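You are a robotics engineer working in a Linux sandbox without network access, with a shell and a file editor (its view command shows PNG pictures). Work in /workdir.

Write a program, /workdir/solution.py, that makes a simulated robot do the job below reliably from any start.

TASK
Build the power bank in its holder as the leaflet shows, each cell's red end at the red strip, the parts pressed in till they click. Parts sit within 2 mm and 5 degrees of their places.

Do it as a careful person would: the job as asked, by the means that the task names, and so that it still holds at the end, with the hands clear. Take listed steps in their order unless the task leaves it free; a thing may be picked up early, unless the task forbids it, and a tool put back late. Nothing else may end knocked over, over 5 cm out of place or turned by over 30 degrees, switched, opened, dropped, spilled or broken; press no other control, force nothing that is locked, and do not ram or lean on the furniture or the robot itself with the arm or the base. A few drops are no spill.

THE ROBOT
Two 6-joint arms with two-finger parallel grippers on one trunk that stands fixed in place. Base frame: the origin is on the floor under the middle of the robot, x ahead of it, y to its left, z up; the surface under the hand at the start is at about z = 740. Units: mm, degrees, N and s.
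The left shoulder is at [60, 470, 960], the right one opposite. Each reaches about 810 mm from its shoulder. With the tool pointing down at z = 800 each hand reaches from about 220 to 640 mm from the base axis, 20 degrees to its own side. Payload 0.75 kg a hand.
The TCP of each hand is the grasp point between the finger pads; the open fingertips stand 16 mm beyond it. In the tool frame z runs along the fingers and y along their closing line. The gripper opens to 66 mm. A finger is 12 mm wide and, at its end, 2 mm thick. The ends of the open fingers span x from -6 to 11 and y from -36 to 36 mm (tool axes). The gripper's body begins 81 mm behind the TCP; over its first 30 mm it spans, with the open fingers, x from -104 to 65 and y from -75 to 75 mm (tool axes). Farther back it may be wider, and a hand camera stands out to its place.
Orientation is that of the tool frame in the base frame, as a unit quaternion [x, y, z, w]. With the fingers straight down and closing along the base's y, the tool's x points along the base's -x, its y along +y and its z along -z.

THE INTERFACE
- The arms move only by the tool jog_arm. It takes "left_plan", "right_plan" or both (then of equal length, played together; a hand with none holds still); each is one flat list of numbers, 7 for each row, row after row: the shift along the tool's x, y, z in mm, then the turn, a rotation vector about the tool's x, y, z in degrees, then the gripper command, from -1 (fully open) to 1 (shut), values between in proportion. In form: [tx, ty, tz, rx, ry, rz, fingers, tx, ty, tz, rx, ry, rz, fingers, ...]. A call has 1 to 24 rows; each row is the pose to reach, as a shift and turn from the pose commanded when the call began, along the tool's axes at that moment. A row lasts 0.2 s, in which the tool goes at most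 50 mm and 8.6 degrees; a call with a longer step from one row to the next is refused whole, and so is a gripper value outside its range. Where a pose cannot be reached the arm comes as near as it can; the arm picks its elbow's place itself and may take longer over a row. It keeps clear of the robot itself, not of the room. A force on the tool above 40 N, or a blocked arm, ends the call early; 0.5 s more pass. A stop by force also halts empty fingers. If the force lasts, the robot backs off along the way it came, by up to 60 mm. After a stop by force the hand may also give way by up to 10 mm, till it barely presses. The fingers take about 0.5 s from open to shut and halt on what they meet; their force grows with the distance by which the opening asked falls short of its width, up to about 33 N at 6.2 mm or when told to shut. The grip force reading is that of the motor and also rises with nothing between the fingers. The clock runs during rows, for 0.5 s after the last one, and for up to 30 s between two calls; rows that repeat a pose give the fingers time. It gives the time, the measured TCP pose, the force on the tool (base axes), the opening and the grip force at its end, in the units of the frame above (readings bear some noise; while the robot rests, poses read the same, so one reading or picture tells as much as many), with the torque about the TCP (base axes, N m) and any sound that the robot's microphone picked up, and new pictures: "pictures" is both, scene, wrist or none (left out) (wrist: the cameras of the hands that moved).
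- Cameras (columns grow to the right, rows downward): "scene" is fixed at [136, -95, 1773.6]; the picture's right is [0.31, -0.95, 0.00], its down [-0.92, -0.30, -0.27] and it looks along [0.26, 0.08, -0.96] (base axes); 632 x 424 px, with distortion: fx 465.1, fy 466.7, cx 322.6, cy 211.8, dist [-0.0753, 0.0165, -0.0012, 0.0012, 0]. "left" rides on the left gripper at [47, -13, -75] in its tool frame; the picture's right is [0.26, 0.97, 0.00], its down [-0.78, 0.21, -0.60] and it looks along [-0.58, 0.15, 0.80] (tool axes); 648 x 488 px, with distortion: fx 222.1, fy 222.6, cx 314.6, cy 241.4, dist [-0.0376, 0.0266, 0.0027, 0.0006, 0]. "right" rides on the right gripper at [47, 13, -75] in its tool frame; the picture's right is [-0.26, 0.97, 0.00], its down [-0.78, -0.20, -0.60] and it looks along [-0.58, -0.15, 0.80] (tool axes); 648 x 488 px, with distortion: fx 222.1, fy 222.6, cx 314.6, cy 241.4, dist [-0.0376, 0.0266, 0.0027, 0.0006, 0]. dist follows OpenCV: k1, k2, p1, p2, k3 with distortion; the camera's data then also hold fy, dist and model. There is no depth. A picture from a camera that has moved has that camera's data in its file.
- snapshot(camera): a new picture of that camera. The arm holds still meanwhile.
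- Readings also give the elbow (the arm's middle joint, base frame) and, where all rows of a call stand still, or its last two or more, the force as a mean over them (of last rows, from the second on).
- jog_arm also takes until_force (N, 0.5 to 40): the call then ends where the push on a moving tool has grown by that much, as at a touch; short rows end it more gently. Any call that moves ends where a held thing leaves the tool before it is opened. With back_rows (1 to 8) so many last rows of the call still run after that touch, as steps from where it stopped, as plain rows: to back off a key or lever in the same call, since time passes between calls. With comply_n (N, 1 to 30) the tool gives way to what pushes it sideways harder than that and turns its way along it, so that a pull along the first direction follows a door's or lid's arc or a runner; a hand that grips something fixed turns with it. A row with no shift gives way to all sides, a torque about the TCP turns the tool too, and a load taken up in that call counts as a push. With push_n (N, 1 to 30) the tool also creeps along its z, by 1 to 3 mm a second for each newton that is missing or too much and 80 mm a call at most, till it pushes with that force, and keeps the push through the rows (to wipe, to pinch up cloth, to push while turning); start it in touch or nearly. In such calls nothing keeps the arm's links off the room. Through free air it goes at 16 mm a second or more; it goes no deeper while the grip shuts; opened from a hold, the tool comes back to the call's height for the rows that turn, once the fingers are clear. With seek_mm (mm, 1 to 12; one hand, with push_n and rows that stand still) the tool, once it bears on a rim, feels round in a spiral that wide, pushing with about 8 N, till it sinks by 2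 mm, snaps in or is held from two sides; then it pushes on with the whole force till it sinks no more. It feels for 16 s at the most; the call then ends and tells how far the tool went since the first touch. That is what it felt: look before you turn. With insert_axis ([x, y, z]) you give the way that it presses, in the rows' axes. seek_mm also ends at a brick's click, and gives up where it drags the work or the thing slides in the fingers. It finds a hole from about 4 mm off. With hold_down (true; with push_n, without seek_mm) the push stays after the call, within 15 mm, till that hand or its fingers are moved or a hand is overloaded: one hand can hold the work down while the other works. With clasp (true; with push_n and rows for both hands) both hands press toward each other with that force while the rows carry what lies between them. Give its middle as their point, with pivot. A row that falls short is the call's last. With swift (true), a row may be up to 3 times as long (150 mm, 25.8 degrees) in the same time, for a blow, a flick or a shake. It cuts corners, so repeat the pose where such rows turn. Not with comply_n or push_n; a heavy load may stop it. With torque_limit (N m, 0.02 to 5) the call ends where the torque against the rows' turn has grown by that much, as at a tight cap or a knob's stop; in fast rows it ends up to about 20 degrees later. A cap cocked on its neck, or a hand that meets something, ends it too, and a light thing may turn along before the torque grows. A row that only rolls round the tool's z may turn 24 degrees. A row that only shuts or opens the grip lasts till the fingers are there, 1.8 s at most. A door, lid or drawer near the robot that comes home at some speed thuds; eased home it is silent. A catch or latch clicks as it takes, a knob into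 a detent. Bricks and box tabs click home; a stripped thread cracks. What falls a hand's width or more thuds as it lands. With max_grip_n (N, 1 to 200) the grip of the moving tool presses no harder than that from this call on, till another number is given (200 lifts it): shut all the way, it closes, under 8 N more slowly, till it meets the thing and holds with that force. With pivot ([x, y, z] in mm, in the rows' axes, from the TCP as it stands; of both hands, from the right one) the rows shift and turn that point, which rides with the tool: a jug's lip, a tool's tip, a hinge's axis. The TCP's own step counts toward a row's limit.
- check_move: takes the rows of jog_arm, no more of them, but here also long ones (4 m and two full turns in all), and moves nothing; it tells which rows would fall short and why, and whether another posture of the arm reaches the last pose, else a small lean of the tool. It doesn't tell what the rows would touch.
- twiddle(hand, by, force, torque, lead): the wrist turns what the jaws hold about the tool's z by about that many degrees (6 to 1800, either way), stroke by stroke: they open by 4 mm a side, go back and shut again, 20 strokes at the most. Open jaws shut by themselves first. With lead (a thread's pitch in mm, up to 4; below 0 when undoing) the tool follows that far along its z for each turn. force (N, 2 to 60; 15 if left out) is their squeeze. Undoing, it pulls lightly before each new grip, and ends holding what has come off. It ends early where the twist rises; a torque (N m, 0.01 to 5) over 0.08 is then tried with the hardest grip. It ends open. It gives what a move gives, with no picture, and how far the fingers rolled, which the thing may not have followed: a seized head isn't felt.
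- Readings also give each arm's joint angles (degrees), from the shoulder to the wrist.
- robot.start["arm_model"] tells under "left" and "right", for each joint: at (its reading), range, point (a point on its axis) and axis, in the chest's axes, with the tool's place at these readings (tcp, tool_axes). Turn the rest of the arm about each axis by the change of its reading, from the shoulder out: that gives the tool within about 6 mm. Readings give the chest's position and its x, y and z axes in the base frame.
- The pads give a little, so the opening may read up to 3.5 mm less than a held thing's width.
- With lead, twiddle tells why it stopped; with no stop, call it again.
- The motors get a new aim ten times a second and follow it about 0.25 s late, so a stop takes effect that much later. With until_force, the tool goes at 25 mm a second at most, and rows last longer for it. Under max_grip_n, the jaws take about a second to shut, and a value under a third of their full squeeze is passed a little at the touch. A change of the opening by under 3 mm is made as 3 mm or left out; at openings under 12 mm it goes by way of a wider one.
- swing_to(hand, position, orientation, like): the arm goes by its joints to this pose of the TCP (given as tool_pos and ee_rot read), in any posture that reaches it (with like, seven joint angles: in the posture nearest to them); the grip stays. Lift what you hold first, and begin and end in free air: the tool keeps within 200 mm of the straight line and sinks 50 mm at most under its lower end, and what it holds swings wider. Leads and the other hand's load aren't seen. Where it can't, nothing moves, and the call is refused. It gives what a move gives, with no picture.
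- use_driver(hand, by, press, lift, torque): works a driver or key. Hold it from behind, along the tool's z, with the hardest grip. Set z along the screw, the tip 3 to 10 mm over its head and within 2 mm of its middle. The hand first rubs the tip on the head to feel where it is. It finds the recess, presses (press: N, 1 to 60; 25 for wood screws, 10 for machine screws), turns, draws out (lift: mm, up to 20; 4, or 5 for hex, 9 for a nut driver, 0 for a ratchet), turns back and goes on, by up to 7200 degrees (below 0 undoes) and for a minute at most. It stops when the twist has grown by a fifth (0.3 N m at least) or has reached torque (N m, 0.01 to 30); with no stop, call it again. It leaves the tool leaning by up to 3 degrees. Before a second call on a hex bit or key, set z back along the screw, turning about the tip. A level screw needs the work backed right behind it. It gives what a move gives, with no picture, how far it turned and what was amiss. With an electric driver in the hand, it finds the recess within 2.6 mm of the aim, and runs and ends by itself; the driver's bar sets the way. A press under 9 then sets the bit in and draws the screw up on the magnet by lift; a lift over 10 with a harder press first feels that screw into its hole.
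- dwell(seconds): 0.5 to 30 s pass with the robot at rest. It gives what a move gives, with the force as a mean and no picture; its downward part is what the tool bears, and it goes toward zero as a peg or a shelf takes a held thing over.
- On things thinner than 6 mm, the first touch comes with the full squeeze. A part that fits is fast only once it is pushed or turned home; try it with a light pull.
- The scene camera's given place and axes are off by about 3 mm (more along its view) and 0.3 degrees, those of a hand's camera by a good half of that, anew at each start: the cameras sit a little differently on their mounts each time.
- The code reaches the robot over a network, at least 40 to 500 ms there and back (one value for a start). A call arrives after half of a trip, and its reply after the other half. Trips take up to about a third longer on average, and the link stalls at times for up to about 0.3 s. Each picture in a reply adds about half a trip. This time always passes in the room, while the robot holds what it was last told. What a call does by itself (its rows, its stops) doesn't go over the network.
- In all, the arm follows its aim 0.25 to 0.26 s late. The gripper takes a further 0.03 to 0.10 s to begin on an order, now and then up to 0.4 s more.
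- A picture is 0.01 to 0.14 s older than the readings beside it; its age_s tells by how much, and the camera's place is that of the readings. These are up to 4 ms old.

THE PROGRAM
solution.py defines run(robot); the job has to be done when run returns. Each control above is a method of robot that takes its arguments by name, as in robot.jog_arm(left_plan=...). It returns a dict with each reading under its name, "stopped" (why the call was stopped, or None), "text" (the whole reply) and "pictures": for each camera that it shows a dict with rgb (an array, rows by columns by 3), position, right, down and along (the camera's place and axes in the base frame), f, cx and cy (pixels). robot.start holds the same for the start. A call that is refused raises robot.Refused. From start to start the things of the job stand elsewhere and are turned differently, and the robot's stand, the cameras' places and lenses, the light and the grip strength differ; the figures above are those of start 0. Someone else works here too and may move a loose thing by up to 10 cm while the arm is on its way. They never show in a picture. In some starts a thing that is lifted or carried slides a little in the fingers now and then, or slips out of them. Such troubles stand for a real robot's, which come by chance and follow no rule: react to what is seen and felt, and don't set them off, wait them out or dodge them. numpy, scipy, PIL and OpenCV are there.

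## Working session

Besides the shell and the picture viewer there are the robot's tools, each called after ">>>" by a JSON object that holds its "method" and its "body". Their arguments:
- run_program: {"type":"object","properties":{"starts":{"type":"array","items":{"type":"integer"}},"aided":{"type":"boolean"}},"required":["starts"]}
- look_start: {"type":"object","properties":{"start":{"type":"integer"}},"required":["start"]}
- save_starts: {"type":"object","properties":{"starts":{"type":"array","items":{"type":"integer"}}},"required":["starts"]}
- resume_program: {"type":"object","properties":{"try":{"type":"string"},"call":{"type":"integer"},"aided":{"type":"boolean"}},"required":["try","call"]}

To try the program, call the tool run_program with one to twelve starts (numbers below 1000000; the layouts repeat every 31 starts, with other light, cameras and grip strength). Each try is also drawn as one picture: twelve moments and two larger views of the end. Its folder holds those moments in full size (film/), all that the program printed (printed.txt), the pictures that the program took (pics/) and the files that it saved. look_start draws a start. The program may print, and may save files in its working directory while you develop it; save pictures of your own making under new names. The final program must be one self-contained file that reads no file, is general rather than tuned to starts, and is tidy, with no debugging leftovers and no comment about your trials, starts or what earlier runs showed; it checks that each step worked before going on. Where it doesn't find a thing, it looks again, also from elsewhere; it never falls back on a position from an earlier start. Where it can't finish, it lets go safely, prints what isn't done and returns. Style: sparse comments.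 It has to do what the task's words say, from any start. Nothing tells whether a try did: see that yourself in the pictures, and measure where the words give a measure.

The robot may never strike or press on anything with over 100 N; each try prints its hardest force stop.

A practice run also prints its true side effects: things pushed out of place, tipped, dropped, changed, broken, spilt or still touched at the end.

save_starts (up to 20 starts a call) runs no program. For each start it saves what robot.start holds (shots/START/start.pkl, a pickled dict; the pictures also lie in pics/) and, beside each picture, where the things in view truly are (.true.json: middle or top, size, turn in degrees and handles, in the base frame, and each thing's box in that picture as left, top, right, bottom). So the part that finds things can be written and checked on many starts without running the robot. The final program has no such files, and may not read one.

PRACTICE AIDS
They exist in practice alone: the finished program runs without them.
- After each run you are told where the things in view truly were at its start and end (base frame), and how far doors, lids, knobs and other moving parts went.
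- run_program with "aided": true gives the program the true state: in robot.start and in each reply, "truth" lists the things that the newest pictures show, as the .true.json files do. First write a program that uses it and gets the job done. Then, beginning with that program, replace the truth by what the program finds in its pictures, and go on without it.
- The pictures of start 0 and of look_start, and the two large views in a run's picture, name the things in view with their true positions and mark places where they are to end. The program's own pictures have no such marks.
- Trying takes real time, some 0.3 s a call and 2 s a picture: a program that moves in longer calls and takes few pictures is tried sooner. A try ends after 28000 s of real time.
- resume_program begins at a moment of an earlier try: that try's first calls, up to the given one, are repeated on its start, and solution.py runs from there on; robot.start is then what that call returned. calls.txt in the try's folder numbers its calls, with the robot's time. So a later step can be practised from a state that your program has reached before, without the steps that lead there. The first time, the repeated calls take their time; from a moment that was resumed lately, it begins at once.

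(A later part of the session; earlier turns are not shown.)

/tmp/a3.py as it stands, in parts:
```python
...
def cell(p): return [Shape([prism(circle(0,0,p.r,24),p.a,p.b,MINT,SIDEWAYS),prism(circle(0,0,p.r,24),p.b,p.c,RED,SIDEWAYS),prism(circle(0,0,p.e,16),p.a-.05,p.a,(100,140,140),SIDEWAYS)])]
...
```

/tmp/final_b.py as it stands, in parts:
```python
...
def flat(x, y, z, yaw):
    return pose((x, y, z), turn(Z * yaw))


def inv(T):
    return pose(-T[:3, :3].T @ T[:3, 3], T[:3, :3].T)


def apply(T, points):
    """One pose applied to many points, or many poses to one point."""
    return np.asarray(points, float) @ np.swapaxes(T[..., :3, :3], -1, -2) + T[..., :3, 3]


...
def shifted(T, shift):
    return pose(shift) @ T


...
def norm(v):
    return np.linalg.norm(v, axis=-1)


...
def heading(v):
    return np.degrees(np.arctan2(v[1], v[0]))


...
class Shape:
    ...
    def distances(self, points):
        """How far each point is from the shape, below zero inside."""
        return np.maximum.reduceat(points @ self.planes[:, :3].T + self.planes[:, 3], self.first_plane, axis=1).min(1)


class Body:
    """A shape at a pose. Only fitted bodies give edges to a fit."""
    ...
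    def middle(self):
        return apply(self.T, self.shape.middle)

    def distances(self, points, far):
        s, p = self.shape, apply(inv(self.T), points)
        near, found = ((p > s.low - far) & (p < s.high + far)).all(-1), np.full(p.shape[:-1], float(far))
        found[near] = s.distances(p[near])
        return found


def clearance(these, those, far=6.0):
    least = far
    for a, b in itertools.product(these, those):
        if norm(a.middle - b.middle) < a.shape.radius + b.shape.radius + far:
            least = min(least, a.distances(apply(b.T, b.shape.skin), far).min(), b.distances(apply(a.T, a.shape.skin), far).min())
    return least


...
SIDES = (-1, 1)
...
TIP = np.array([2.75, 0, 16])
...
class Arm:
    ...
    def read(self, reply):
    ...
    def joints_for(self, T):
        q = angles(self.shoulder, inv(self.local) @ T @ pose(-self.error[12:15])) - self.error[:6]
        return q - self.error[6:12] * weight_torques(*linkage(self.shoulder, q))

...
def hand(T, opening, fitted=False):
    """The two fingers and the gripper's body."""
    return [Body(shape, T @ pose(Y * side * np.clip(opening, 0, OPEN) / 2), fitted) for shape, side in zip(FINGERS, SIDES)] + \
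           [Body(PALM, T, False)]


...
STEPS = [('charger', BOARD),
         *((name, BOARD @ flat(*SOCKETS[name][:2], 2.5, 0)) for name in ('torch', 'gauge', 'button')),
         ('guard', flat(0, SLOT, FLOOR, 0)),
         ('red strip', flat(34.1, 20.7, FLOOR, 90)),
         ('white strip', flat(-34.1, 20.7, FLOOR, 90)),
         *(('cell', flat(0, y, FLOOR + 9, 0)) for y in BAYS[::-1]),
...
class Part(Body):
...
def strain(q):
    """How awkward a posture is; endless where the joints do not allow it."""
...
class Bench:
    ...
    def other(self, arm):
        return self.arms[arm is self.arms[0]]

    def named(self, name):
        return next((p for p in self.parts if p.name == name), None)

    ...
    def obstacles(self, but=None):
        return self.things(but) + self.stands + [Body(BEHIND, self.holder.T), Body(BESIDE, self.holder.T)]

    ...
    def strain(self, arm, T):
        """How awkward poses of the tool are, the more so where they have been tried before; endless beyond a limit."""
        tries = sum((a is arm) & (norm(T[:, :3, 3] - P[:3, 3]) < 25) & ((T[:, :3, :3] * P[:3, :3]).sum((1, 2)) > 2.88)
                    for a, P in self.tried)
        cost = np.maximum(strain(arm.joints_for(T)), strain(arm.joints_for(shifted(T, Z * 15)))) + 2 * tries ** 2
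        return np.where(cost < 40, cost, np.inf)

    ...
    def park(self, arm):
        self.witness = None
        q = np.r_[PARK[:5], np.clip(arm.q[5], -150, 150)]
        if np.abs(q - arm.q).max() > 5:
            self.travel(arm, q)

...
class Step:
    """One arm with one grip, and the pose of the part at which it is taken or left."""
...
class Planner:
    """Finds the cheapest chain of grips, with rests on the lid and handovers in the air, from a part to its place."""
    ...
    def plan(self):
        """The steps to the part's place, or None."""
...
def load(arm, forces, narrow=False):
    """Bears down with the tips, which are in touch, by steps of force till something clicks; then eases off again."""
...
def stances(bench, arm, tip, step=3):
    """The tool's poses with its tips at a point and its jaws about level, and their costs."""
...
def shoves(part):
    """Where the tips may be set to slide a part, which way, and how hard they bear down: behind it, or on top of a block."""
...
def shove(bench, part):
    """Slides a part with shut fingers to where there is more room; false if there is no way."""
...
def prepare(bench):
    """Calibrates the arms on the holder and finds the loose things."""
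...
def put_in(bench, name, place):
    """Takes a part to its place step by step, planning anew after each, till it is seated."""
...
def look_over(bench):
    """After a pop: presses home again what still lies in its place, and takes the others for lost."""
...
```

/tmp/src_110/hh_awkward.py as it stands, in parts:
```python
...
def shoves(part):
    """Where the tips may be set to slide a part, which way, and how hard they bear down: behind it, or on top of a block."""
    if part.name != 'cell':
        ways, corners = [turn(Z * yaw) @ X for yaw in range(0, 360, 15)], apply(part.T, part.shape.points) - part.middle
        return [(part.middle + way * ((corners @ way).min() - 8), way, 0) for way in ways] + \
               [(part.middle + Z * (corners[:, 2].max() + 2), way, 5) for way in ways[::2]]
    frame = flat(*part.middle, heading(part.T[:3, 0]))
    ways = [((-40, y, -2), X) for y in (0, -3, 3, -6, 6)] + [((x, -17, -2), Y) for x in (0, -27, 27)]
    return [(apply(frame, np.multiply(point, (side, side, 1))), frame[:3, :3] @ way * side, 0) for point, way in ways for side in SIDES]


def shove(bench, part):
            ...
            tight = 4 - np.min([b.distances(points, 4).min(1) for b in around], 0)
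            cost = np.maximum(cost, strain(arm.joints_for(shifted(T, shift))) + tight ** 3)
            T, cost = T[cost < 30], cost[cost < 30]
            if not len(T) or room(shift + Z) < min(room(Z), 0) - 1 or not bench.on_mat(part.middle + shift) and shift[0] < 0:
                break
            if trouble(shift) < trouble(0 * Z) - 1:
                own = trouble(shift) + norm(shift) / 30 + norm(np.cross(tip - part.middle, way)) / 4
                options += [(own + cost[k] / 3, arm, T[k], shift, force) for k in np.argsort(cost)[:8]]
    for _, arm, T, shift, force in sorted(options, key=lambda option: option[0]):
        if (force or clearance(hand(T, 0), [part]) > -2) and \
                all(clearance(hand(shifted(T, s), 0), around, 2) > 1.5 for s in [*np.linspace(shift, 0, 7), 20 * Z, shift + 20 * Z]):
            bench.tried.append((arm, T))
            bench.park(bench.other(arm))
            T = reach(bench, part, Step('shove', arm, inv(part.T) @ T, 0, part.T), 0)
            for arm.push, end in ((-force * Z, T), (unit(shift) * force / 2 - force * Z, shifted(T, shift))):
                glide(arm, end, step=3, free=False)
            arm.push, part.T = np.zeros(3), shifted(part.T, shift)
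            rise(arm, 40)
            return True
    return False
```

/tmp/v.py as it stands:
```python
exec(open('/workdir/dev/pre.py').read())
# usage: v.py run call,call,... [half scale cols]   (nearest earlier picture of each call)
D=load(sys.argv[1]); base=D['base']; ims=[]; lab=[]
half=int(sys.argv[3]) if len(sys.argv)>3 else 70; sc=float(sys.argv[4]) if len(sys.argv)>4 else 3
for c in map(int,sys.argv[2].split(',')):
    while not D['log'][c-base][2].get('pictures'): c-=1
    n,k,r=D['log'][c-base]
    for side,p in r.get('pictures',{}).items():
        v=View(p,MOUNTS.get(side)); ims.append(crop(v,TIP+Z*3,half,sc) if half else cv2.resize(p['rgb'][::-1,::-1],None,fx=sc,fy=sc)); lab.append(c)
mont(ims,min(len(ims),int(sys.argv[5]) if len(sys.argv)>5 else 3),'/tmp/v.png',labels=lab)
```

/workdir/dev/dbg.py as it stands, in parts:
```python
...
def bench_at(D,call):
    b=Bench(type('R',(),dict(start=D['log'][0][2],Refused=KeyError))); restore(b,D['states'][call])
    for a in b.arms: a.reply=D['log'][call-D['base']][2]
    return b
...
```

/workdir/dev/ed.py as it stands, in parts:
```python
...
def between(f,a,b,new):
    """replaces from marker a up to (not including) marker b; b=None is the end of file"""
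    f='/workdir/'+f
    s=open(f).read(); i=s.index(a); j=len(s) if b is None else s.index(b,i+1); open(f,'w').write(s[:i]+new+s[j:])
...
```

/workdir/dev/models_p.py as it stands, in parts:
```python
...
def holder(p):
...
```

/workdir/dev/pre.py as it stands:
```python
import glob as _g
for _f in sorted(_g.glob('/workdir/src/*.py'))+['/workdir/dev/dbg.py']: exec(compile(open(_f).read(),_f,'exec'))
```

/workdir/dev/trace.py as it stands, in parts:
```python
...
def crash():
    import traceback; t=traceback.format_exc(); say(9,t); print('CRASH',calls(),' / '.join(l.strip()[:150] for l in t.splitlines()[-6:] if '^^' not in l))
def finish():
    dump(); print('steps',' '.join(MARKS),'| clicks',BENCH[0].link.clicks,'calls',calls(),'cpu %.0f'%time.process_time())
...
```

View /tmp/v.png

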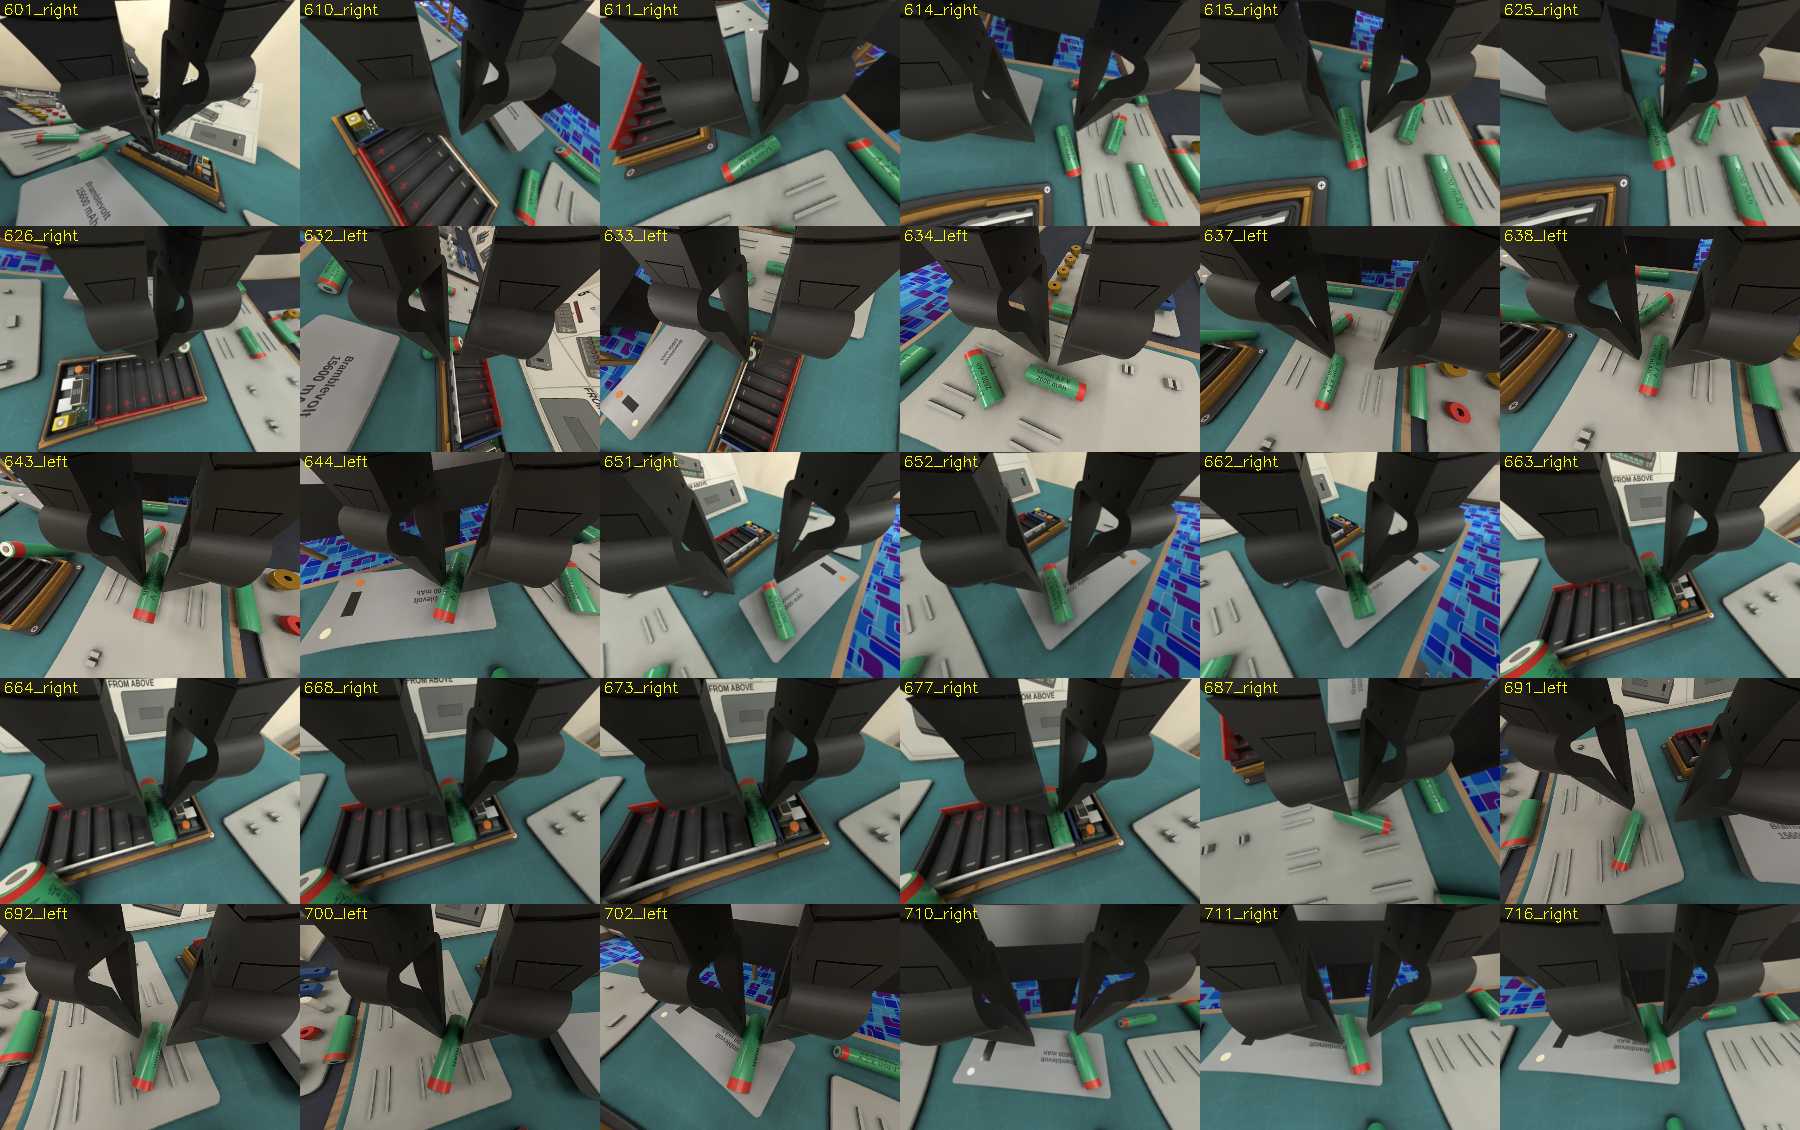

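```bash
cd /workdir; sed -n '/    def survey/,/    def examine/p' src/f_bench.py; grep -n "stands" -A6 src/f_bench.py | head -40; grep -n "STAND\|BEHIND\|BESIDE" src/*.py | head
```

```text
    def survey(self, slant=(0, 0)):
        views = []
        for arm, (x, y) in itertools.product(self.arms, ((110, 40), (90, 230), (-120, 260), (-140, 40))):
            arm.grip = arm.grip if arm.held else OPEN
            with contextlib.suppress(Setback):
                views.append(self.look(self.holder.T[:3, 3] + (x, y * arm.sign, 0), 230, np.r_[slant, -1], None if arm.held else [arm]))
        return views
50:        self.parts, self.stands, self.sightings, self.tried, self.witness = [], [], [], [], None
51-
52-    def other(self, arm):
53-        return self.arms[arm is self.arms[0]]
54-
55-    def named(self, name):
56-        return next((p for p in self.parts if p.name == name), None)
--
67:        return self.things(but) + self.stands + [Body(BEHIND, self.holder.T), Body(BESIDE, self.holder.T)]
68-
69-    def on_mat(self, points):
70-        """Which points lie well within the table's edges."""
71-        return (np.abs(points[..., :2] - self.holder.T[:2, 3]) < (185, 290)).all(-1)
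72-
73-    def strain(self, arm, T):
src/f_bench.py:7:BEHIND = Shape([Solid([(x + 0.4 * z, y, z) for x in (215, 400) for y in (-600, 900) for z in (0, 300)], PALE, True)], 400)
src/f_bench.py:8:BESIDE = Shape([box(-300, 215, 530, 900, 0, 90, PALE, True)], 400)
src/f_bench.py:67:        return self.things(but) + self.stands + [Body(BEHIND, self.holder.T), Body(BESIDE, self.holder.T)]
src/i_lid.py:6:STAND = Shape([box(-32, 32, -77, 77, -20, 11, PALE, True)], 20)
src/i_lid.py:85:        bench.stands.append(Body(STAND, lid.T))
```

```bash
cd /workdir; cat > /tmp/c3.py <<'EOF'
exec(open('/workdir/dev/pre.py').read())
def scene(cell=(368,-80,-88),lid=(320,-87,-13),holder=(485,-85)):
    D=load('111_start351'); b=bench_at(D,652)
    d=np.array([holder[0],holder[1],0])-b.holder.T[:3,3]*(1,1,0)
    b.holder.T=shifted(b.holder.T,d); b.shell.T=shifted(b.shell.T,d)
    for p in b.parts:
        if p.seated or 'tray' in p.name: p.T=shifted(p.T,d)
    L=b.named('lid'); L.T=flat(lid[0],lid[1],L.T[2,3],lid[2])
    c=Part('cell',flat(cell[0],cell[1],749,cell[2]))
    b.parts.remove([p for p in b.parts if p.name=='cell'][-1]); b.parts.append(c); b.tried=[]
    b.park=lambda *a,**k:None
    return b,c
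def reach(bench,part,step,o): print('   reach',step.arm.sign,apply(part.T@step.grip,TIP).round(1),(part.T@step.grip)[:3,2].round(2)); return part.T@step.grip
def glide(*a,**k): pass
def rise(*a,**k): pass
import time
if __name__=='__main__':
    b,c=scene(); goal=b.shell.T@STEPS[12][1]
    print([(p.name,p.middle.round()) for p in b.parts if not p.seated])
    print(Planner(b,c,goal).plan())
    m=c.middle.copy(); t=time.time(); print(shove(b,c), c.middle-m, time.time()-t)
EOF
timeout 500 python /tmp/c3.py
```

```text
[('short tray', array([ 477., -342.,  748.])), ('long tray', array([458., 149., 746.])), ('lid', array([320., -87., 766.])), ('cell', array([368., -80., 749.]))]
None
False [0. 0. 0.] 13.323829650878906
```

```bash
cd /workdir; grep -n "    def \|^def " src/f_bench.py; sed -n '/    def take_stock/,/    def examine/p' src/f_bench.py; sed -n '/    def look_round/,/^$/p' src/f_bench.py
```

```text
11:def attitudes(step):
17:def strain(q):
29:def pointed(arm, tip, tilt, roll=0.0, swing=0.0):
35:def lowest(bodies):
39:def has_room(part, things):
46:    def __init__(self, robot):
52:    def other(self, arm):
55:    def named(self, name):
58:    def things(self, but=None):
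61:    def landmarks(self, part=None):
66:    def obstacles(self, but=None):
69:    def on_mat(self, points):
73:    def strain(self, arm, T):
80:    def loaded(self, arm, T):
83:    def way(self, arm, q):
87:        def room(posture):
105:    def travel(self, arm, goal, pictures='none'):
117:    def park(self, arm):
123:    def viewpoint(self, arm, target, distance, direction, busy=()):
138:    def view(self, arm):
148:    def look(self, target, distance, direction=-Z, arms=None):
159:    def scene(self, fitted):
171:    def find_mount(self, arm):
180:    def find_holder(self):
192:    def sight(self, arm, guesses=None):
211:    def sighting(self, fit, view):
215:    def sight_afar(self, views):
232:    def calibrate(self):
237:        def holder_at(x):
240:        def misses(x):
259:    def tour(self, arm):
276:    def region(self, name):
282:    def take_stock(self, views):
295:    def seek(self, name, views):
309:    def examine(self, part):
331:    def find_top(self, part, views, level):
357:    def look_round(self, point):
360:    def survey(self, slant=(0, 0)):
    def take_stock(self, views):
        """Checks the known things against the views and looks in them for the missing ones."""
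        for part in [p for p in self.things()[2:] if not p.seated]:
            others, T = self.things(part), part.T
            for view in views:
                view.cover(others)
            if part.kind.marks.agreement(T[None], views)[1][0] > 0.5:
                refine(part, views, others, 2)
                if part.score < 0.35:
                    self.parts.remove(part)
        for name in list(KINDS)[1:]:
            self.seek(name, views)

    def seek(self, name, views):
        kind, (tray, rack) = KINDS[name], RACKS.get(name, (None, None))
        while wanted := kind.count - sum(p.name == name for p in self.parts):
            found = search(name, views, self.things(), None, hints=[p.T @ rack for p in self.parts if p.name == tray])
            count = len(self.parts)
            for lies in [kind.lies[:2]] + [LEANING] * (name == 'cell'):
                found = found or [p for p in search(name, views, self.things(), self.region(name), wanted, lies)
                                  if has_room(p, self.things())]
            for part in found:
                if len(self.parts) < count + wanted and has_room(part, self.things()):
                    self.parts.append(part)
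            if len(self.parts) == count:
                return

    def examine(self, part):
    def look_round(self, point):
        self.take_stock([self.look(point, 190, np.r_[slant, -1]) for slant in ((0.5, 0.3), (0, -0.3))])
```

```bash
cd /workdir; cat > /tmp/c4.py <<'EOF'
__name__='x'; exec(open('/tmp/c3.py').read())
bench,part=scene()
around=[b for b in bench.obstacles(part) if norm(b.middle - part.middle) < b.shape.radius + 220]
skin = np.vstack([apply(b.T, b.shape.skin[::5]) for b in hand(np.eye(4), 0)])
L=bench.named('lid')
for (tip, way, force), arm in itertools.product(shoves(part), bench.arms):
    T,cost=stances(bench,arm,tip); out=[]
    for shift in np.outer(range(0, 60, 15), way):
        points = skin @ T[:, :3, :3].swapaxes(1, 2) + T[:, None, :3, 3] + shift
        room=np.min([b.distances(points, 4).min(1) for b in around], 0)
        st=strain(arm.joints_for(shifted(T, shift)))
        out.append(round(room[st<25].max(initial=-99),1))
    print(apply(inv(L.T),tip).round(0),way.round(1),arm.sign,len(T),out)
EOF
timeout 500 python /tmp/c4.py
```

```text
[ 55. -21. -12.] [-0.  1. -0.] 1 438 [np.float64(4.0), np.float64(1.0), np.float64(-0.1), np.float64(-0.6)]
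[ 55. -21. -12.] [-0.  1. -0.] -1 2047 [np.float64(4.0), np.float64(4.0), np.float64(4.0), np.float64(3.5)]
[ 35.  56. -12.] [ 0. -1.  0.] 1 2097 [np.float64(-0.7), np.float64(0.5), np.float64(0.8), np.float64(2.2)]
[ 35.  56. -12.] [ 0. -1.  0.] -1 2102 [np.float64(-0.7), np.float64(1.2), np.float64(4.0), np.float64(4.0)]
[ 58. -20. -12.] [-0.  1. -0.] 1 420 [np.float64(4.0), np.float64(3.6), np.float64(0.5), np.float64(-0.1)]
[ 58. -20. -12.] [-0.  1. -0.] -1 2046 [np.float64(4.0), np.float64(4.0), np.float64(4.0), np.float64(4.0)]
[ 32.  56. -12.] [ 0. -1.  0.] 1 2117 [np.float64(-0.7), np.float64(-0.7), np.float64(0.5), np.float64(1.6)]
[ 32.  56. -12.] [ 0. -1.  0.] -1 2101 [np.float64(-0.7), np.float64(-0.7), np.float64(2.1), np.float64(4.0)]
[ 53. -22. -12.] [-0.  1. -0.] 1 456 [np.float64(1.9), np.float64(0.5), np.float64(0.5), np.float64(-0.5)]
[ 53. -22. -12.] [-0.  1. -0.] -1 2044 [np.float64(4.0), np.float64(4.0), np.float64(4.0), np.float64(2.3)]
[ 38.  57. -12.] [ 0. -1.  0.] 1 2042 [np.float64(-0.0), np.float64(1.3), np.float64(2.6), np.float64(3.7)]
[ 38.  57. -12.] [ 0. -1.  0.] -1 2103 [np.float64(0.5), np.float64(3.8), np.float64(4.0), np.float64(4.0)]
[ 61. -19. -12.] [-0.  1. -0.] 1 404 [np.float64(4.0), np.float64(4.0), np.float64(2.5), np.float64(0.5)]
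[ 61. -19. -12.] [-0.  1. -0.] -1 2047 [np.float64(4.0), np.float64(4.0), np.float64(4.0), np.float64(4.0)]
[ 29.  55. -12.] [ 0. -1.  0.] 1 2117 [np.float64(-1.4), np.float64(-0.7), np.float64(-0.5), np.float64(0.5)]
[ 29.  55. -12.] [ 0. -1.  0.] -1 2094 [np.float64(-1.6), np.float64(-0.7), np.float64(-0.0), np.float64(3.2)]
[ 50. -22. -12.] [-0.  1. -0.] 1 463 [np.float64(0.9), np.float64(0.5), np.float64(0.5), np.float64(-2.0)]
[ 50. -22. -12.] [-0.  1. -0.] -1 2043 [np.float64(4.0), np.float64(4.0), np.float64(2.8), np.float64(0.0)]
[ 41.  58. -12.] [ 0. -1.  0.] 1 2009 [np.float64(1.2), np.float64(2.0), np.float64(3.1), np.float64(4.0)]
[ 41.  58. -12.] [ 0. -1.  0.] -1 2106 [np.float64(2.7), np.float64(4.0), np.float64(4.0), np.float64(4.0)]
[ 62.  22. -12.] [-1. -0. -0.] 1 953 [np.float64(4.0), np.float64(2.4), np.float64(-1.9), np.float64(-3.8)]
[ 62.  22. -12.] [-1. -0. -0.] -1 2083 [np.float64(4.0), np.float64(4.0), np.float64(-0.7), np.float64(-3.7)]
[ 29.  13. -12.] [1. 0. 0.] 1 1345 [np.float64(-1.6), np.float64(1.3), np.float64(4.0), np.float64(4.0)]
[ 29.  13. -12.] [1. 0. 0.] -1 2064 [np.float64(-1.6), np.float64(4.0), np.float64(4.0), np.float64(4.0)]
[ 69.  -4. -12.] [-1. -0. -0.] 1 488 [np.float64(4.0), np.float64(2.5), np.float64(-1.3), np.float64(-3.8)]
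[ 69.  -4. -12.] [-1. -0. -0.] -1 2071 [np.float64(4.0), np.float64(4.0), np.float64(1.3), np.float64(-2.5)]
[ 22.  39. -12.] [1. 0. 0.] 1 1980 [np.float64(-3.5), np.float64(-0.5), np.float64(4.0), np.float64(4.0)]
[ 22.  39. -12.] [1. 0. 0.] -1 2079 [np.float64(-3.0), np.float64(-0.5), np.float64(4.0), np.float64(4.0)]
[ 55.  48. -12.] [-1. -0. -0.] 1 1613 [np.float64(4.0), np.float64(0.7), np.float64(-2.4), np.float64(-3.6)]
[ 55.  48. -12.] [-1. -0. -0.] -1 2102 [np.float64(4.0), np.float64(1.9), np.float64(-2.4), np.float64(-3.8)]
[ 36. -13. -12.] [1. 0. 0.] 1 711 [np.float64(-2.5), np.float64(1.9), np.float64(4.0), np.float64(4.0)]
[ 36. -13. -12.] [1. 0. 0.] -1 2046 [np.float64(-0.7), np.float64(4.0), np.float64(4.0), np.float64(4.0)]
```

```bash
cd /workdir; ./e <<'EOF'
K='src/hh_awkward.py'
between(K,"    for _, arm, T, shift, force in sorted(options","            for arm.push, end in","""    for (_, arm, T, shift, force), slant in itertools.product(sorted(options, key=lambda option: option[0]), (0, 28)):
        back = -slant * T[:3, 2]  # under a rim, the fingers go in along their length
        stops = [*np.linspace(0, shift, 7), *np.linspace(0, back, 4)[1:], back + 20 * Z, shift + 20 * Z]
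        if (force or all(clearance(hand(shifted(T, s), 0), [part]) > -2 for s in (0 * Z, back / 3))) and \\
                all(clearance(hand(shifted(T, s), 0), around, 2) > 1.5 for s in stops[::-1]):
            bench.tried.append((arm, T))
            bench.park(bench.other(arm))
            T = shifted(reach(bench, part, Step('shove', arm, inv(part.T) @ shifted(T, back), 0, part.T), 0), -back)
""")
sub(K,"for y in (0, -3, 3, -6, 6)]","for y in (0, -4, 4, -7.5, 7.5)]")
EOF
tail -22 src/hh_awkward.py; timeout 500 python /tmp/c3.py
```

```text
            tight = 4 - np.min([b.distances(points, 4).min(1) for b in around], 0)
            cost = np.maximum(cost, strain(arm.joints_for(shifted(T, shift))) + tight ** 3)
            T, cost = T[cost < 30], cost[cost < 30]
            if not len(T) or room(shift + Z) < min(room(Z), 0) - 1 or not bench.on_mat(part.middle + shift) and shift[0] < 0:
                break
            if trouble(shift) < trouble(0 * Z) - 1:
                own = trouble(shift) + norm(shift) / 30 + norm(np.cross(tip - part.middle, way)) / 4
                options += [(own + cost[k] / 3, arm, T[k], shift, force) for k in np.argsort(cost)[:8]]
    for (_, arm, T, shift, force), slant in itertools.product(sorted(options, key=lambda option: option[0]), (0, 28)):
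        back = -slant * T[:3, 2]  # under a rim, the fingers go in along their length
        stops = [*np.linspace(0, shift, 7), *np.linspace(0, back, 4)[1:], back + 20 * Z, shift + 20 * Z]
        if (force or all(clearance(hand(shifted(T, s), 0), [part]) > -2 for s in (0 * Z, back / 3))) and \
                all(clearance(hand(shifted(T, s), 0), around, 2) > 1.5 for s in stops[::-1]):
            bench.tried.append((arm, T))
            bench.park(bench.other(arm))
            T = shifted(reach(bench, part, Step('shove', arm, inv(part.T) @ shifted(T, back), 0, part.T), 0), -back)
            for arm.push, end in ((-force * Z, T), (unit(shift) * force / 2 - force * Z, shifted(T, shift))):
                glide(arm, end, step=3, free=False)
            arm.push, part.T = np.zeros(3), shifted(part.T, shift)
            rise(arm, 40)
            return True
    return False
[('short tray', array([ 477., -342.,  748.])), ('long tray', array([458., 149., 746.])), ('lid', array([320., -87., 766.])), ('cell', array([368., -80., 749.]))]
None
False [0. 0. 0.] 13.649083852767944
```

```bash
cd /workdir; cat > /tmp/c4.py <<'EOF'
__name__='x'; exec(open('/tmp/c3.py').read())
bench,part=scene()
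around=[b for b in bench.obstacles(part) if norm(b.middle - part.middle) < b.shape.radius + 220]
skin = np.vstack([apply(b.T, b.shape.skin[::5]) for b in hand(np.eye(4), 0)])
L=bench.named('lid')
spine = part.middle + np.outer(np.linspace(-0.75, 0.75, 5), part.T[:3, 0] * part.shape.high[0])
def room(shift): return clearance([Body(part.shape, shifted(part.T, shift))], around, 1)
def trouble(shift):
    free = np.min([b.distances(spine + shift + 18 * Z, 30) for b in around], 0)
    far = min(norm((part.middle + shift - arm.shoulder)[:2]) for arm in bench.arms)
    return max(far - 640, 0) / 4 - (free.max() + free.mean()) / 2
for (tip, way, force), arm in itertools.product(shoves(part)[:10], bench.arms[1:]):
    T,cost=stances(bench,arm,tip); out=[]
    for shift in np.outer(range(0, 100, 15), way):
        points = skin @ T[:, :3, :3].swapaxes(1, 2) + T[:, None, :3, 3] + shift
        tight = 4 - np.min([b.distances(points, 4).min(1) for b in around], 0)
        cost = np.maximum(cost, strain(arm.joints_for(shifted(T, shift))) + tight ** 3)
        T, cost = T[cost < 30], cost[cost < 30]
        out.append('%d/%.1f/%.1f'%(len(T),room(shift+Z),trouble(shift)))
        if not len(T): break
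        if abs(norm(shift)-45)<1:
            for k in np.argsort(cost)[:3]:
                back=-28*T[k,:3,2]
                print('      ',round(cost[k],1),T[k,:3,2].round(2),[float(round(clearance(hand(shifted(T[k],s),0),around,4),1)) for s in (shift,0*Z,back/3,back,back+20*Z,20*Z,shift+20*Z)],round(clearance(hand(T[k],0),[part]),1))
    print(apply(inv(L.T),tip).round(0),way.round(1),arm.sign,*out)
EOF
timeout 500 python /tmp/c4.py
```

```text
       0.6 [-0.14  0.43 -0.89] [-3.2, 4.0, 4.0, 4.0, 4.0, 4.0, 0.4] 2.9
       0.6 [-0.16  0.47 -0.87] [-3.0, 4.0, 4.0, 4.0, 4.0, 4.0, 0.5] 3.0
       1.0 [-0.17  0.52 -0.84] [-2.6, 4.0, 4.0, 4.0, 4.0, 4.0, 0.6] 3.2
[ 55. -21. -12.] [-0.  1. -0.] -1 892/0.1/-9.3 558/0.1/-5.4 339/0.1/-1.8 39/0.1/1.3 2/0.1/-2.4 0/0.1/-12.7
[ 35.  56. -12.] [ 0. -1.  0.] -1 0/0.1/-9.3
       0.1 [-0.08  0.25 -0.97] [-2.3, 4.0, 4.0, 4.0, 4.0, 4.0, 3.0] 2.0
       0.1 [-0.1   0.29 -0.95] [-1.8, 4.0, 4.0, 4.0, 4.0, 4.0, 3.2] 2.3
       0.2 [-0.06  0.2  -0.98] [-2.9, 4.0, 4.0, 4.0, 4.0, 4.0, 2.7] 1.7
[ 59. -20. -12.] [-0.  1. -0.] -1 1332/0.1/-9.3 879/0.1/-5.4 563/0.1/-1.8 321/0.1/1.3 37/0.1/-2.4 2/0.1/-12.7 0/0.1/-20.8
[ 31.  55. -12.] [ 0. -1.  0.] -1 0/0.1/-9.3
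       13.8 [-0.22  0.63 -0.74] [-4.3, 1.6, 4.0, 4.0, 4.0, 4.0, -1.7] 3.6
       20.4 [-0.2   0.6  -0.78] [-4.9, 4.0, 4.0, 4.0, 4.0, 4.0, -1.9] 3.5
[ 52. -22. -12.] [-0.  1. -0.] -1 562/0.1/-9.3 340/0.1/-5.4 39/0.1/-1.8 2/0.1/1.3 0/0.1/-2.4
       23.4 [-0.26  0.57 -0.78] [4.0, -4.3, -0.5, 4.0, 4.0, -2.6, 4.0] -6.7
[ 39.  57. -12.] [ 0. -1.  0.] -1 1/0.1/-9.3 1/0.3/-13.1 1/1.0/-17.0 1/1.0/-20.9 1/1.0/-24.8 1/1.0/-27.6 1/1.0/-28.9
       0.1 [-0.05  0.15 -0.99] [-0.1, 4.0, 4.0, 4.0, 4.0, 4.0, 4.0] 2.4
       0.1 [-0.01  0.26 -0.97] [-0.2, 4.0, 4.0, 4.0, 4.0, 4.0, 4.0] 2.8
       0.1 [-0.08  0.25 -0.97] [0.3, 4.0, 4.0, 4.0, 4.0, 4.0, 4.0] 2.3
[ 63. -19. -12.] [-0.  1. -0.] -1 1583/0.1/-9.3 1290/0.1/-5.4 802/0.1/-1.8 515/0.1/1.3 244/0.1/-2.4 25/0.1/-12.7 1/0.1/-20.8
[ 28.  55. -12.] [ 0. -1.  0.] -1 0/0.1/-9.3
[ 48. -23. -12.] [-0.  1. -0.] -1 397/0.1/-9.3 54/0.1/-5.4 4/0.1/-1.8 0/0.1/1.3
       0.9 [-0.22  0.5  -0.84] [4.0, -2.3, 1.2, 4.0, 4.0, -0.1, 4.0] -4.3
       1.1 [-0.24  0.54 -0.81] [4.0, -1.9, 1.9, 4.0, 4.0, 0.0, 4.0] -4.4
       1.3 [-0.25  0.58 -0.78] [4.0, -1.2, 2.7, 4.0, 4.0, 0.1, 4.0] -4.6
[ 42.  58. -12.] [ 0. -1.  0.] -1 16/0.1/-9.3 16/0.3/-13.1 16/1.0/-17.0 16/1.0/-20.9 16/1.0/-24.8 16/1.0/-27.6 16/1.0/-28.9
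```

```bash
cd /workdir; cat > dev/r8.py <<'EOF'
def run(robot):
    robot=Rec(robot); VERB[0]=CFG.get('v',2); LOUD[0]=CFG.get('loud',1); BASE[0]=CFG['base']
    try:
        b=Bench(robot); stock=b.take_stock
        def first(views):
            del b.take_stock
            for name,place in STEPS[:CFG['done']]:
                p=Part(name,b.shell.T@place); p.seated=True; b.parts.append(p)
            b.link.clicks=sum(not p.kind.thin for p in b.parts)
            return stock(views)
        b.take_stock=first
        prepare(b)
        exec(CFG.get('pre',''))
        for k in CFG['steps']: put_in(b,*STEPS[k]); look_over(b)
    except GiveUp as e: say(0,'GIVEUP',e)
    except Exception: crash()
    finally: finish()
EOF
./e <<'EOF'
K='src/hh_awkward.py'
between(K,"    ways = [((-40, y, -2), X)","def shove(bench","""    ways = [((-40, y, -2), X, 0) for y in (0, -4, 4, -7.5, 7.5)] + [((x, -17, -2), Y, 0) for x in (0, -27, 27)] + [((25, 0, 11), X, 5)]
    return [(apply(frame, np.multiply(point, (side, side, 1))), frame[:3, :3] @ way * side, force)
            for point, way, force in ways for side in SIDES]


""")
EOF
timeout 500 python /tmp/c3.py; ./mk r8 "base=831,done=12,steps=[12],loud=1,fails=4"
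```

```text
[('short tray', array([ 477., -342.,  748.])), ('long tray', array([458., 149., 746.])), ('lid', array([320., -87., 766.])), ('cell', array([368., -80., 749.]))]
None
   reach -1 [ 368.9 -104.8  760. ] [ 0.  0. -1.]
True [  3.14 -89.95   0.  ] 16.579896688461304
```

>>> {"method": "resume_program", "body": {"try": "112_start1023", "call": 831, "aided": true}}

```text
start 1023: the program ran to its end; ended at 2472 s after 97 calls; force stops 1, the hardest at 40 N; side effects: none; picture: runs/113_start1023/film.png
truly, at the start (base frame, mm): red contact strip middle [578.0, 150.0, 754.0], turned -90.0 degrees; white contact strip middle [532.0, 150.0, 754.0], turned -90.0 degrees; protection board middle [436.0, -268.0, 754.0], turned -80.0 degrees; round cell middle [286.0, 220.0, 753.0], turned 79.0 degrees; round cell middle [376.0, 128.0, 757.0], turned 56.0 degrees; round cell middle [281.0, 99.0, 749.0], turned -178.0 degrees; round cell middle [433.0, 259.0, 749.0], turned -89.0 degrees; round cell middle [453.0, 150.0, 755.0], turned -90.0 degrees; round cell middle [398.0, 47.0, 749.0], turned -78.0 degrees; charger board middle [424.0, -354.0, 759.0], turned -84.0 degrees; charge gauge middle [594.0, -186.0, 745.0], turned 37.0 degrees; power button middle [577.0, -67.0, 744.0], turned 90.0 degrees; torch module middle [627.0, -104.0, 745.0], turned 94.0 degrees; upper shell middle [321.0, -87.0, 767.0], turned -102.0 degrees; parts board middle [460.0, 150.0, 746.0], turned -90.0 degrees; thumb nut middle [400.0, 295.0, 758.0], turned -90.0 degrees
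truly, at the end (base frame, mm): red contact strip middle [519.0, -64.0, 767.0], turned -90.0 degrees; white contact strip middle [451.0, -65.0, 767.0], turned -90.0 degrees; protection board middle [485.0, -134.0, 767.0], turned 0.0 degrees; round cell middle [485.0, -32.0, 767.0], turned -91.0 degrees; round cell middle [485.0, -98.0, 768.0], turned 91.0 degrees; round cell middle [485.0, -76.0, 767.0], turned -90.0 degrees; round cell middle [485.0, -54.0, 767.0], turned 90.0 degrees; round cell middle [485.0, -120.0, 768.0], turned -89.0 degrees; round cell middle [485.0, -9.0, 767.0], turned 91.0 degrees; charger board middle [485.0, -157.0, 762.0], turned -90.0 degrees; charge gauge middle [485.0, -149.0, 768.0], turned -90.0 degrees; torch module middle [511.0, -161.0, 767.0], turned 89.0 degrees; upper shell middle [319.0, -87.0, 767.0], turned -104.0 degrees; lower shell middle [485.0, -85.0, 762.0], turned -90.0 degrees; parts board middle [460.0, 149.0, 746.0], turned -90.0 degrees; parts board middle [321.0, -87.0, 756.0], turned -100.0 degrees
863 STOCK short 1.05 [ 372 -309  748] | long  1.14 [455 155 746] | lid 1.27 [317 -83 766] | cell 1.10 [365 -74 749]
864 EXAMINE cell True [364.4 -74.9 749.5] z[-0.    0.01  1.  ] h-88 true [368 -80 749] t153 y2 737-761
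864 PLAN cell None
865 EXAMINE cell True [364.4 -75.  749.4] z[-0.    0.01  1.  ] h-88 true [368 -80 749] t153 y2 737-761
865 PLAN cell None
875 SHOVE True [  4. -89.  -2.]
876 EXAMINE cell False [ 368.7 -164.3  747.5] z[-0.  0.  1.] h-88 true [370 -90 749] t163 y1 738-761
878 STOCK short 0.87 [ 372 -310  748] | long  1.14 [455 155 746] | lid 0.95 [317 -84 765] | cell 1.03 [368 -84 747]
879 EXAMINE cell True [366.5 -84.4 750. ] z[-0.    0.03  1.  ] h-88 true [370 -90 749] t163 y1 738-761
879 PLAN cell pick:r/36@24 rest:r/32@24 pick:l/24@0 seat:l/22@0
892 PLAN cell rest:r/33@24 pick:l/24@0 seat:l/22@0
897 PLAN cell pick:l/24@0 seat:l/22@0
907 PLAN cell seat:l/22@0
915  touch [0.1 0.3 6.1] ends [0.2 0.4 7.1] [0.1 0.2 5.1] true [485  -9 774] t150 y90 761-787
926  load True 1 [ 1.3  2.7 -3.2] [1.7, 0.0, 11.2] 
928  pressed home cell True
928 DONE cell
steps ce928 | clicks 13 calls 928 cpu 66
```

```bash
cd /workdir; grep -n -i "click\|sound\|pop" runs/113_start1023/trace.txt | head; sed -n '/865 PLAN/,/876 EXAM/p' runs/113_start1023/trace.txt | cut -c1-220; grep -n "class Link" -A32 src/d_arm.py; grep -n "def finish" -A8 dev/trace.py; python /tmp/l.py 113_start1023 right 866-876
```

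```text
865 PLAN cell None
866  refit [ 0.7  1.1 -1.1] [ 1.  0. -0.] sc 1.08 sh 0.95 [365.1 -74.  748.2] z[-0.  0.  1.] h-88 true [368 -80 749] t153 y2 737-761
867  refit [ 0.1 -0.4 -0.7] [0. 0. 0.] sc 1.18 sh 0.97 [365.2 -74.4 747.5] z[-0.  0.  1.] h-88 true [368 -80 749] t153 y2 737-761
875 SHOVE True [  4. -89.  -2.]
876  look [ 0.13 -0.04 -0.99] 123
876 EXAMINE cell False [ 368.7 -164.3  747.5] z[-0.  0.  1.] h-88 true [370 -90 749] t163 y1 738-761
25:class Link:
26-    """The robot's controls, with an ear for parts that click home or pop out again."""
27-
28-    def __init__(self, robot):
29-        self.robot, self.start, self.clicks, self.clicked = robot, robot.start, 0, False
30-
31-    def call(self, control, **arguments):
32-        try:
33-            reply = getattr(self.robot, control)(**arguments)
34-        except self.robot.Refused as refusal:
35-            raise Setback(refusal) from None
36-        heard = str(reply.get('heard'))
37-        clicks = heard.count('snap') + heard.count('click')
38-        self.clicks, self.clicked = self.clicks + clicks - heard.count('pop'), self.clicked or clicks > 0
39-        return reply
40-
41-    def listen(self):
42-        self.clicked = False
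43-
44-
45-def spin(axis, degrees):
46-    c, s = np.cos(np.radians(degrees)), np.sin(np.radians(degrees))
47-    i, j = (axis + 1) % 3, (axis + 2) % 3
48-    R = np.zeros(np.shape(degrees) + (3, 3))
49-    R[..., axis, axis], R[..., i, i], R[..., j, j], R[..., j, i], R[..., i, j] = 1, c, c, s, -s
50-    return R
51-
52-
53-def linkage(shoulder, q):
54-    """A point on each joint's axis, the axes and the tool's pose, for one or many rows of joint angles."""
55-    q = np.moveaxis(np.asarray(q, float), -1, 0)
56-    waist = spin(2, q[0])
57-    elbow = shoulder + UPPER * (waist @ spin(1, q[1] + KINK))[..., 2]
21:def finish():
22-    dump(); print('steps',' '.join(MARKS),'| clicks',BENCH[0].link.clicks,'calls',calls(),'cpu %.0f'%time.process_time())
23-def traced(name,after,before=None):
24-    obj,_,attr=name.rpartition('.'); f=getattr(globals()[obj],attr) if obj else globals()[attr]
25-    def g(*a,**k):
26-        c=before(*a,**k) if before else None
27-        try: r=f(*a,**k)
28-        except Setback as e:
29-            if not hasattr(e,'told'): e.told=1; say(0,'SETBACK in',name,str(e)[:110])
866 jog_ 10 [377.6 -69.3 803.3] [ 0.6 -2.9 20.4] F [-8.3, -10.3, 1.7] op 24.2 0.0  
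867 jog_ 12 [365.2 -98.  776.2] [ 0.9 -3.1 20.8] F [8.2, 9.0, -4.2] op 0.0 23.7  
868 jog_ 6 [367.  -99.6 764.1] [ 1.1 -3.3 20.5] F [1.5, 1.9, 3.3] op 0.0 24.4  
869 jog_ 5 [ 365.5 -101.4  757.3] [ 0.7 -2.7 20.5] F [-6.9, -7.6, 2.8] op 0.0 25.0  
870 jog_ 5 [366.5 -98.3 762.5] [ 1.4 -3.2 20.4] F [1.9, 2.3, -4.7] op 0.0 24.1  
871 jog_ 5 [ 367.  -100.2  757.6] [ 0.9 -3.1 20.7] F [-2.0, -2.5, 2.6] op 0.0 24.0  
872 jog_ 4 [ 365.9 -101.2  756.9] [ 0.8 -2.9 20.6] F [5.3, 6.5, -1.5] op 0.0 24.5  
873 jog_ 24 [ 370.9 -188.1  752.8] [-0.1 -2.  19.7] F [8.0, 7.1, -4.4] op 0.0 24.3  
874 jog_ 9 [ 372.1 -199.6  753.6] [-0.1 -2.1 19.7] F [6.9, 7.5, -5.1] op 0.0 24.5  
875 jog_ 8 [ 373.6 -198.6  794.4] [-0.  -2.2 19.4] F [-1.3, -0.7, -5.2] op 0.0 23.9  
876 jog_ 14 [ 382.4 -178.   770.3] [  8.3   4.2 -30.2] F [-5.4, -3.2, 2.4] op 0.0 24.3  
```

```bash
cd /workdir; python - <<'EOF'
exec(open('/workdir/dev/pre.py').read())
D=load('113_start1023')
for i,(n,k,r) in enumerate(D['log']):
    if r.get('heard'): print(i+D['base'],r['heard'],np.round(r['left_tool_pos']),np.round(r['right_tool_pos']))
print([(c,s['clicks']) for c,s in D['states'].items()][::8])
EOF
python /tmp/v.py 113_start1023 865,867,876,879 0 0.75 2
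```

```text
925 snap [474.  -7. 792.] [ 386. -470.  993.]
[(831, 0), (839, 0), (847, 0), (855, 0), (863, 12), (871, 12), (879, 12), (887, 12), (895, 12), (903, 12), (911, 12), (919, 12), (927, 13)]
```

View /tmp/v.png

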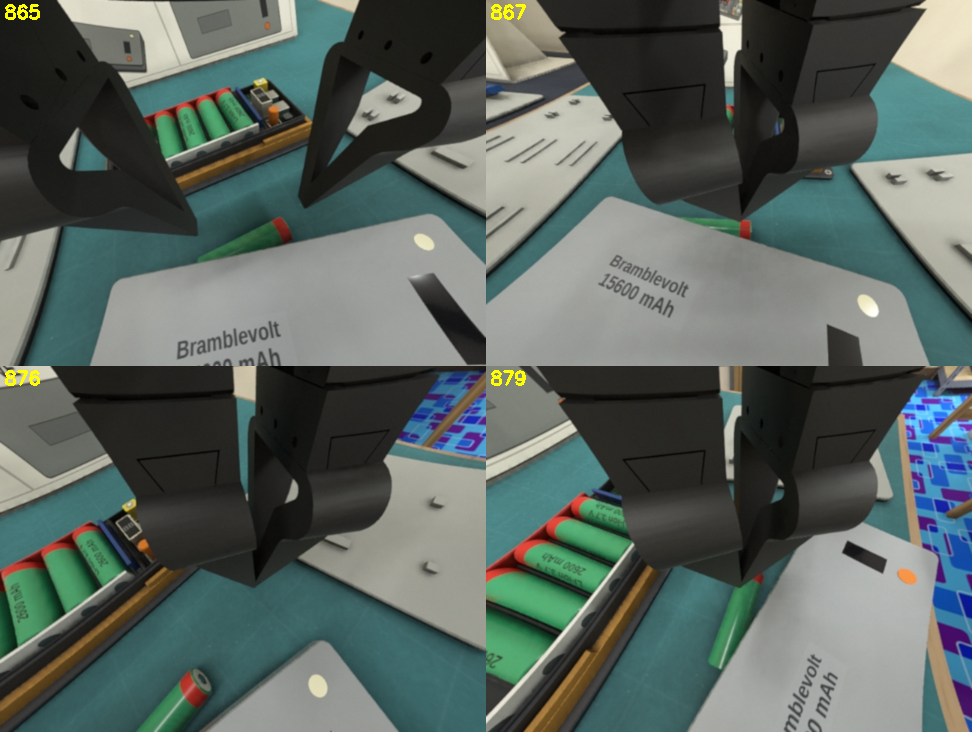

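```bash
cd /workdir; cat > /tmp/c5.py <<'EOF'
__name__='x'; exec(open('/tmp/c3.py').read())
rng=np.random.default_rng(int(sys.argv[1])); seen=[]
def reach(bench,part,step,o): seen.append(apply(step.grip,TIP)); return part.T@step.grip
for n in range(13):
    lid,holder=[((320,-87,-13),(485,-85)),((420,-23,9),(535,-35)),((334,-84,-2),(485,15)),((375,5,-35),(535,15))][n%4]
    L=flat(lid[0],lid[1],0,lid[2]); a=rng.choice([0,0,6,-6,14,-14]); s=rng.choice([1,1,-1])
    if n%5==4: loc=(rng.uniform(-20,20),s*(86+32*abs(np.sin(np.radians(a)))+rng.uniform(0,4)),a)
    else: loc=(s*(37+32*abs(np.sin(np.radians(a)))+rng.uniform(0,4)),rng.uniform(-65,65),90+a)
    C=L@flat(loc[0],loc[1],0,loc[2]+180*rng.integers(2))
    b,c=scene((C[0,3],C[1,3],heading(C[:3,0])),lid,holder); goal=b.shell.T@STEPS[12][1]
    if clearance([c],b.obstacles(c))<0: print('overlap'); continue
    ok=Planner(b,c,goal).plan() is not None; m=c.middle.copy(); t=time.time(); seen.clear()
    r=ok or shove(b,c)
    print(lid,np.round(loc),'plan' if ok else r,(c.middle-m).round(),[x.round() for x in seen],round(time.time()-t),flush=True)
EOF
export OMP_NUM_THREADS=1 OPENBLAS_NUM_THREADS=1; (timeout 560 python /tmp/c5.py 1 > /tmp/o1 2>&1 &) ; timeout 560 python /tmp/c5.py 2 > /tmp/o2 2>&1; sleep 15; cat /tmp/o1 /tmp/o2
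```

```text
(320, -87, -13) [ 44. -46.  96.] False [0. 0. 0.] [] 13
(420, -23, 9) [46. 43. 76.] True [ 4. 45.  0.] [array([25.,  0., 11.])] 14
overlap
(375, 5, -35) [-46.  37. 104.] True [22. 56.  0.] [array([-25.,  -0.,  11.])] 19
(320, -87, -13) [-2. 87.  0.] False [0. 0. 0.] [] 15
(420, -23, 9) [-41.  33.  96.] True [-23.  87.   0.] [array([-42.,  19.,  24.])] 22
(334, -84, -2) [39. 62. 90.] False [0. 0. 0.] [] 19
(375, 5, -35) [ 47. -29.  76.] True [57. 49.  0.] [array([-25.,   0.,  11.])] 22
(320, -87, -13) [ 49.   2. 104.] True [  2. -90.   0.] [array([-25.,   0.,  11.])] 18
(420, -23, 9) [11. 88.  0.] False [0. 0. 0.] [] 13
(334, -84, -2) [-45.   4. 104.] False [0. 0. 0.] [] 18
(375, 5, -35) [43. 46. 96.] True [22. 39.  0.] [array([-40.,  -8.,  -2.])] 16
(320, -87, -13) [38. 44. 90.] False [0. 0. 0.] [] 15
(320, -87, -13) [46. 41. 76.] True [27. 53.  0.] [array([25.,  0., 11.])] 22
(420, -23, 9) [ 40. -41.  90.] False [0. 0. 0.] [] 10
(334, -84, -2) [46. 20. 76.] True [25. 87.  0.] [array([25.,  0., 11.])] 19
(375, 5, -35) [42. 22. 84.] True [30. 34.  0.] [array([25., -0., 11.])] 17
(320, -87, -13) [  5.  98. -14.] True [-40.  20.   0.] [array([-40.,  -4.,  -2.])] 22
overlap
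(334, -84, -2) [44. 36. 84.] True [10. 74.  0.] [array([-25.,   0.,  11.])] 19
(375, 5, -35) [-39.  25.  90.] True [52. 74.  0.] [array([40., -7., -2.])] 16
(320, -87, -13) [ 45. -39. 104.] True [  1. -75.   0.] [array([-25.,   0.,  11.])] 14
(420, -23, 9) [ 14.  96. -14.] True [-60.   5.   0.] [array([-40.,  -4.,  -2.])] 18
(334, -84, -2) [42. 12. 96.] False [0. 0. 0.] [] 15
(375, 5, -35) [48. 15. 76.] True [34. 30.  0.] [array([25., -0., 11.])] 21
(320, -87, -13) [-39.  25.  90.] False [0. 0. 0.] [] 14
```

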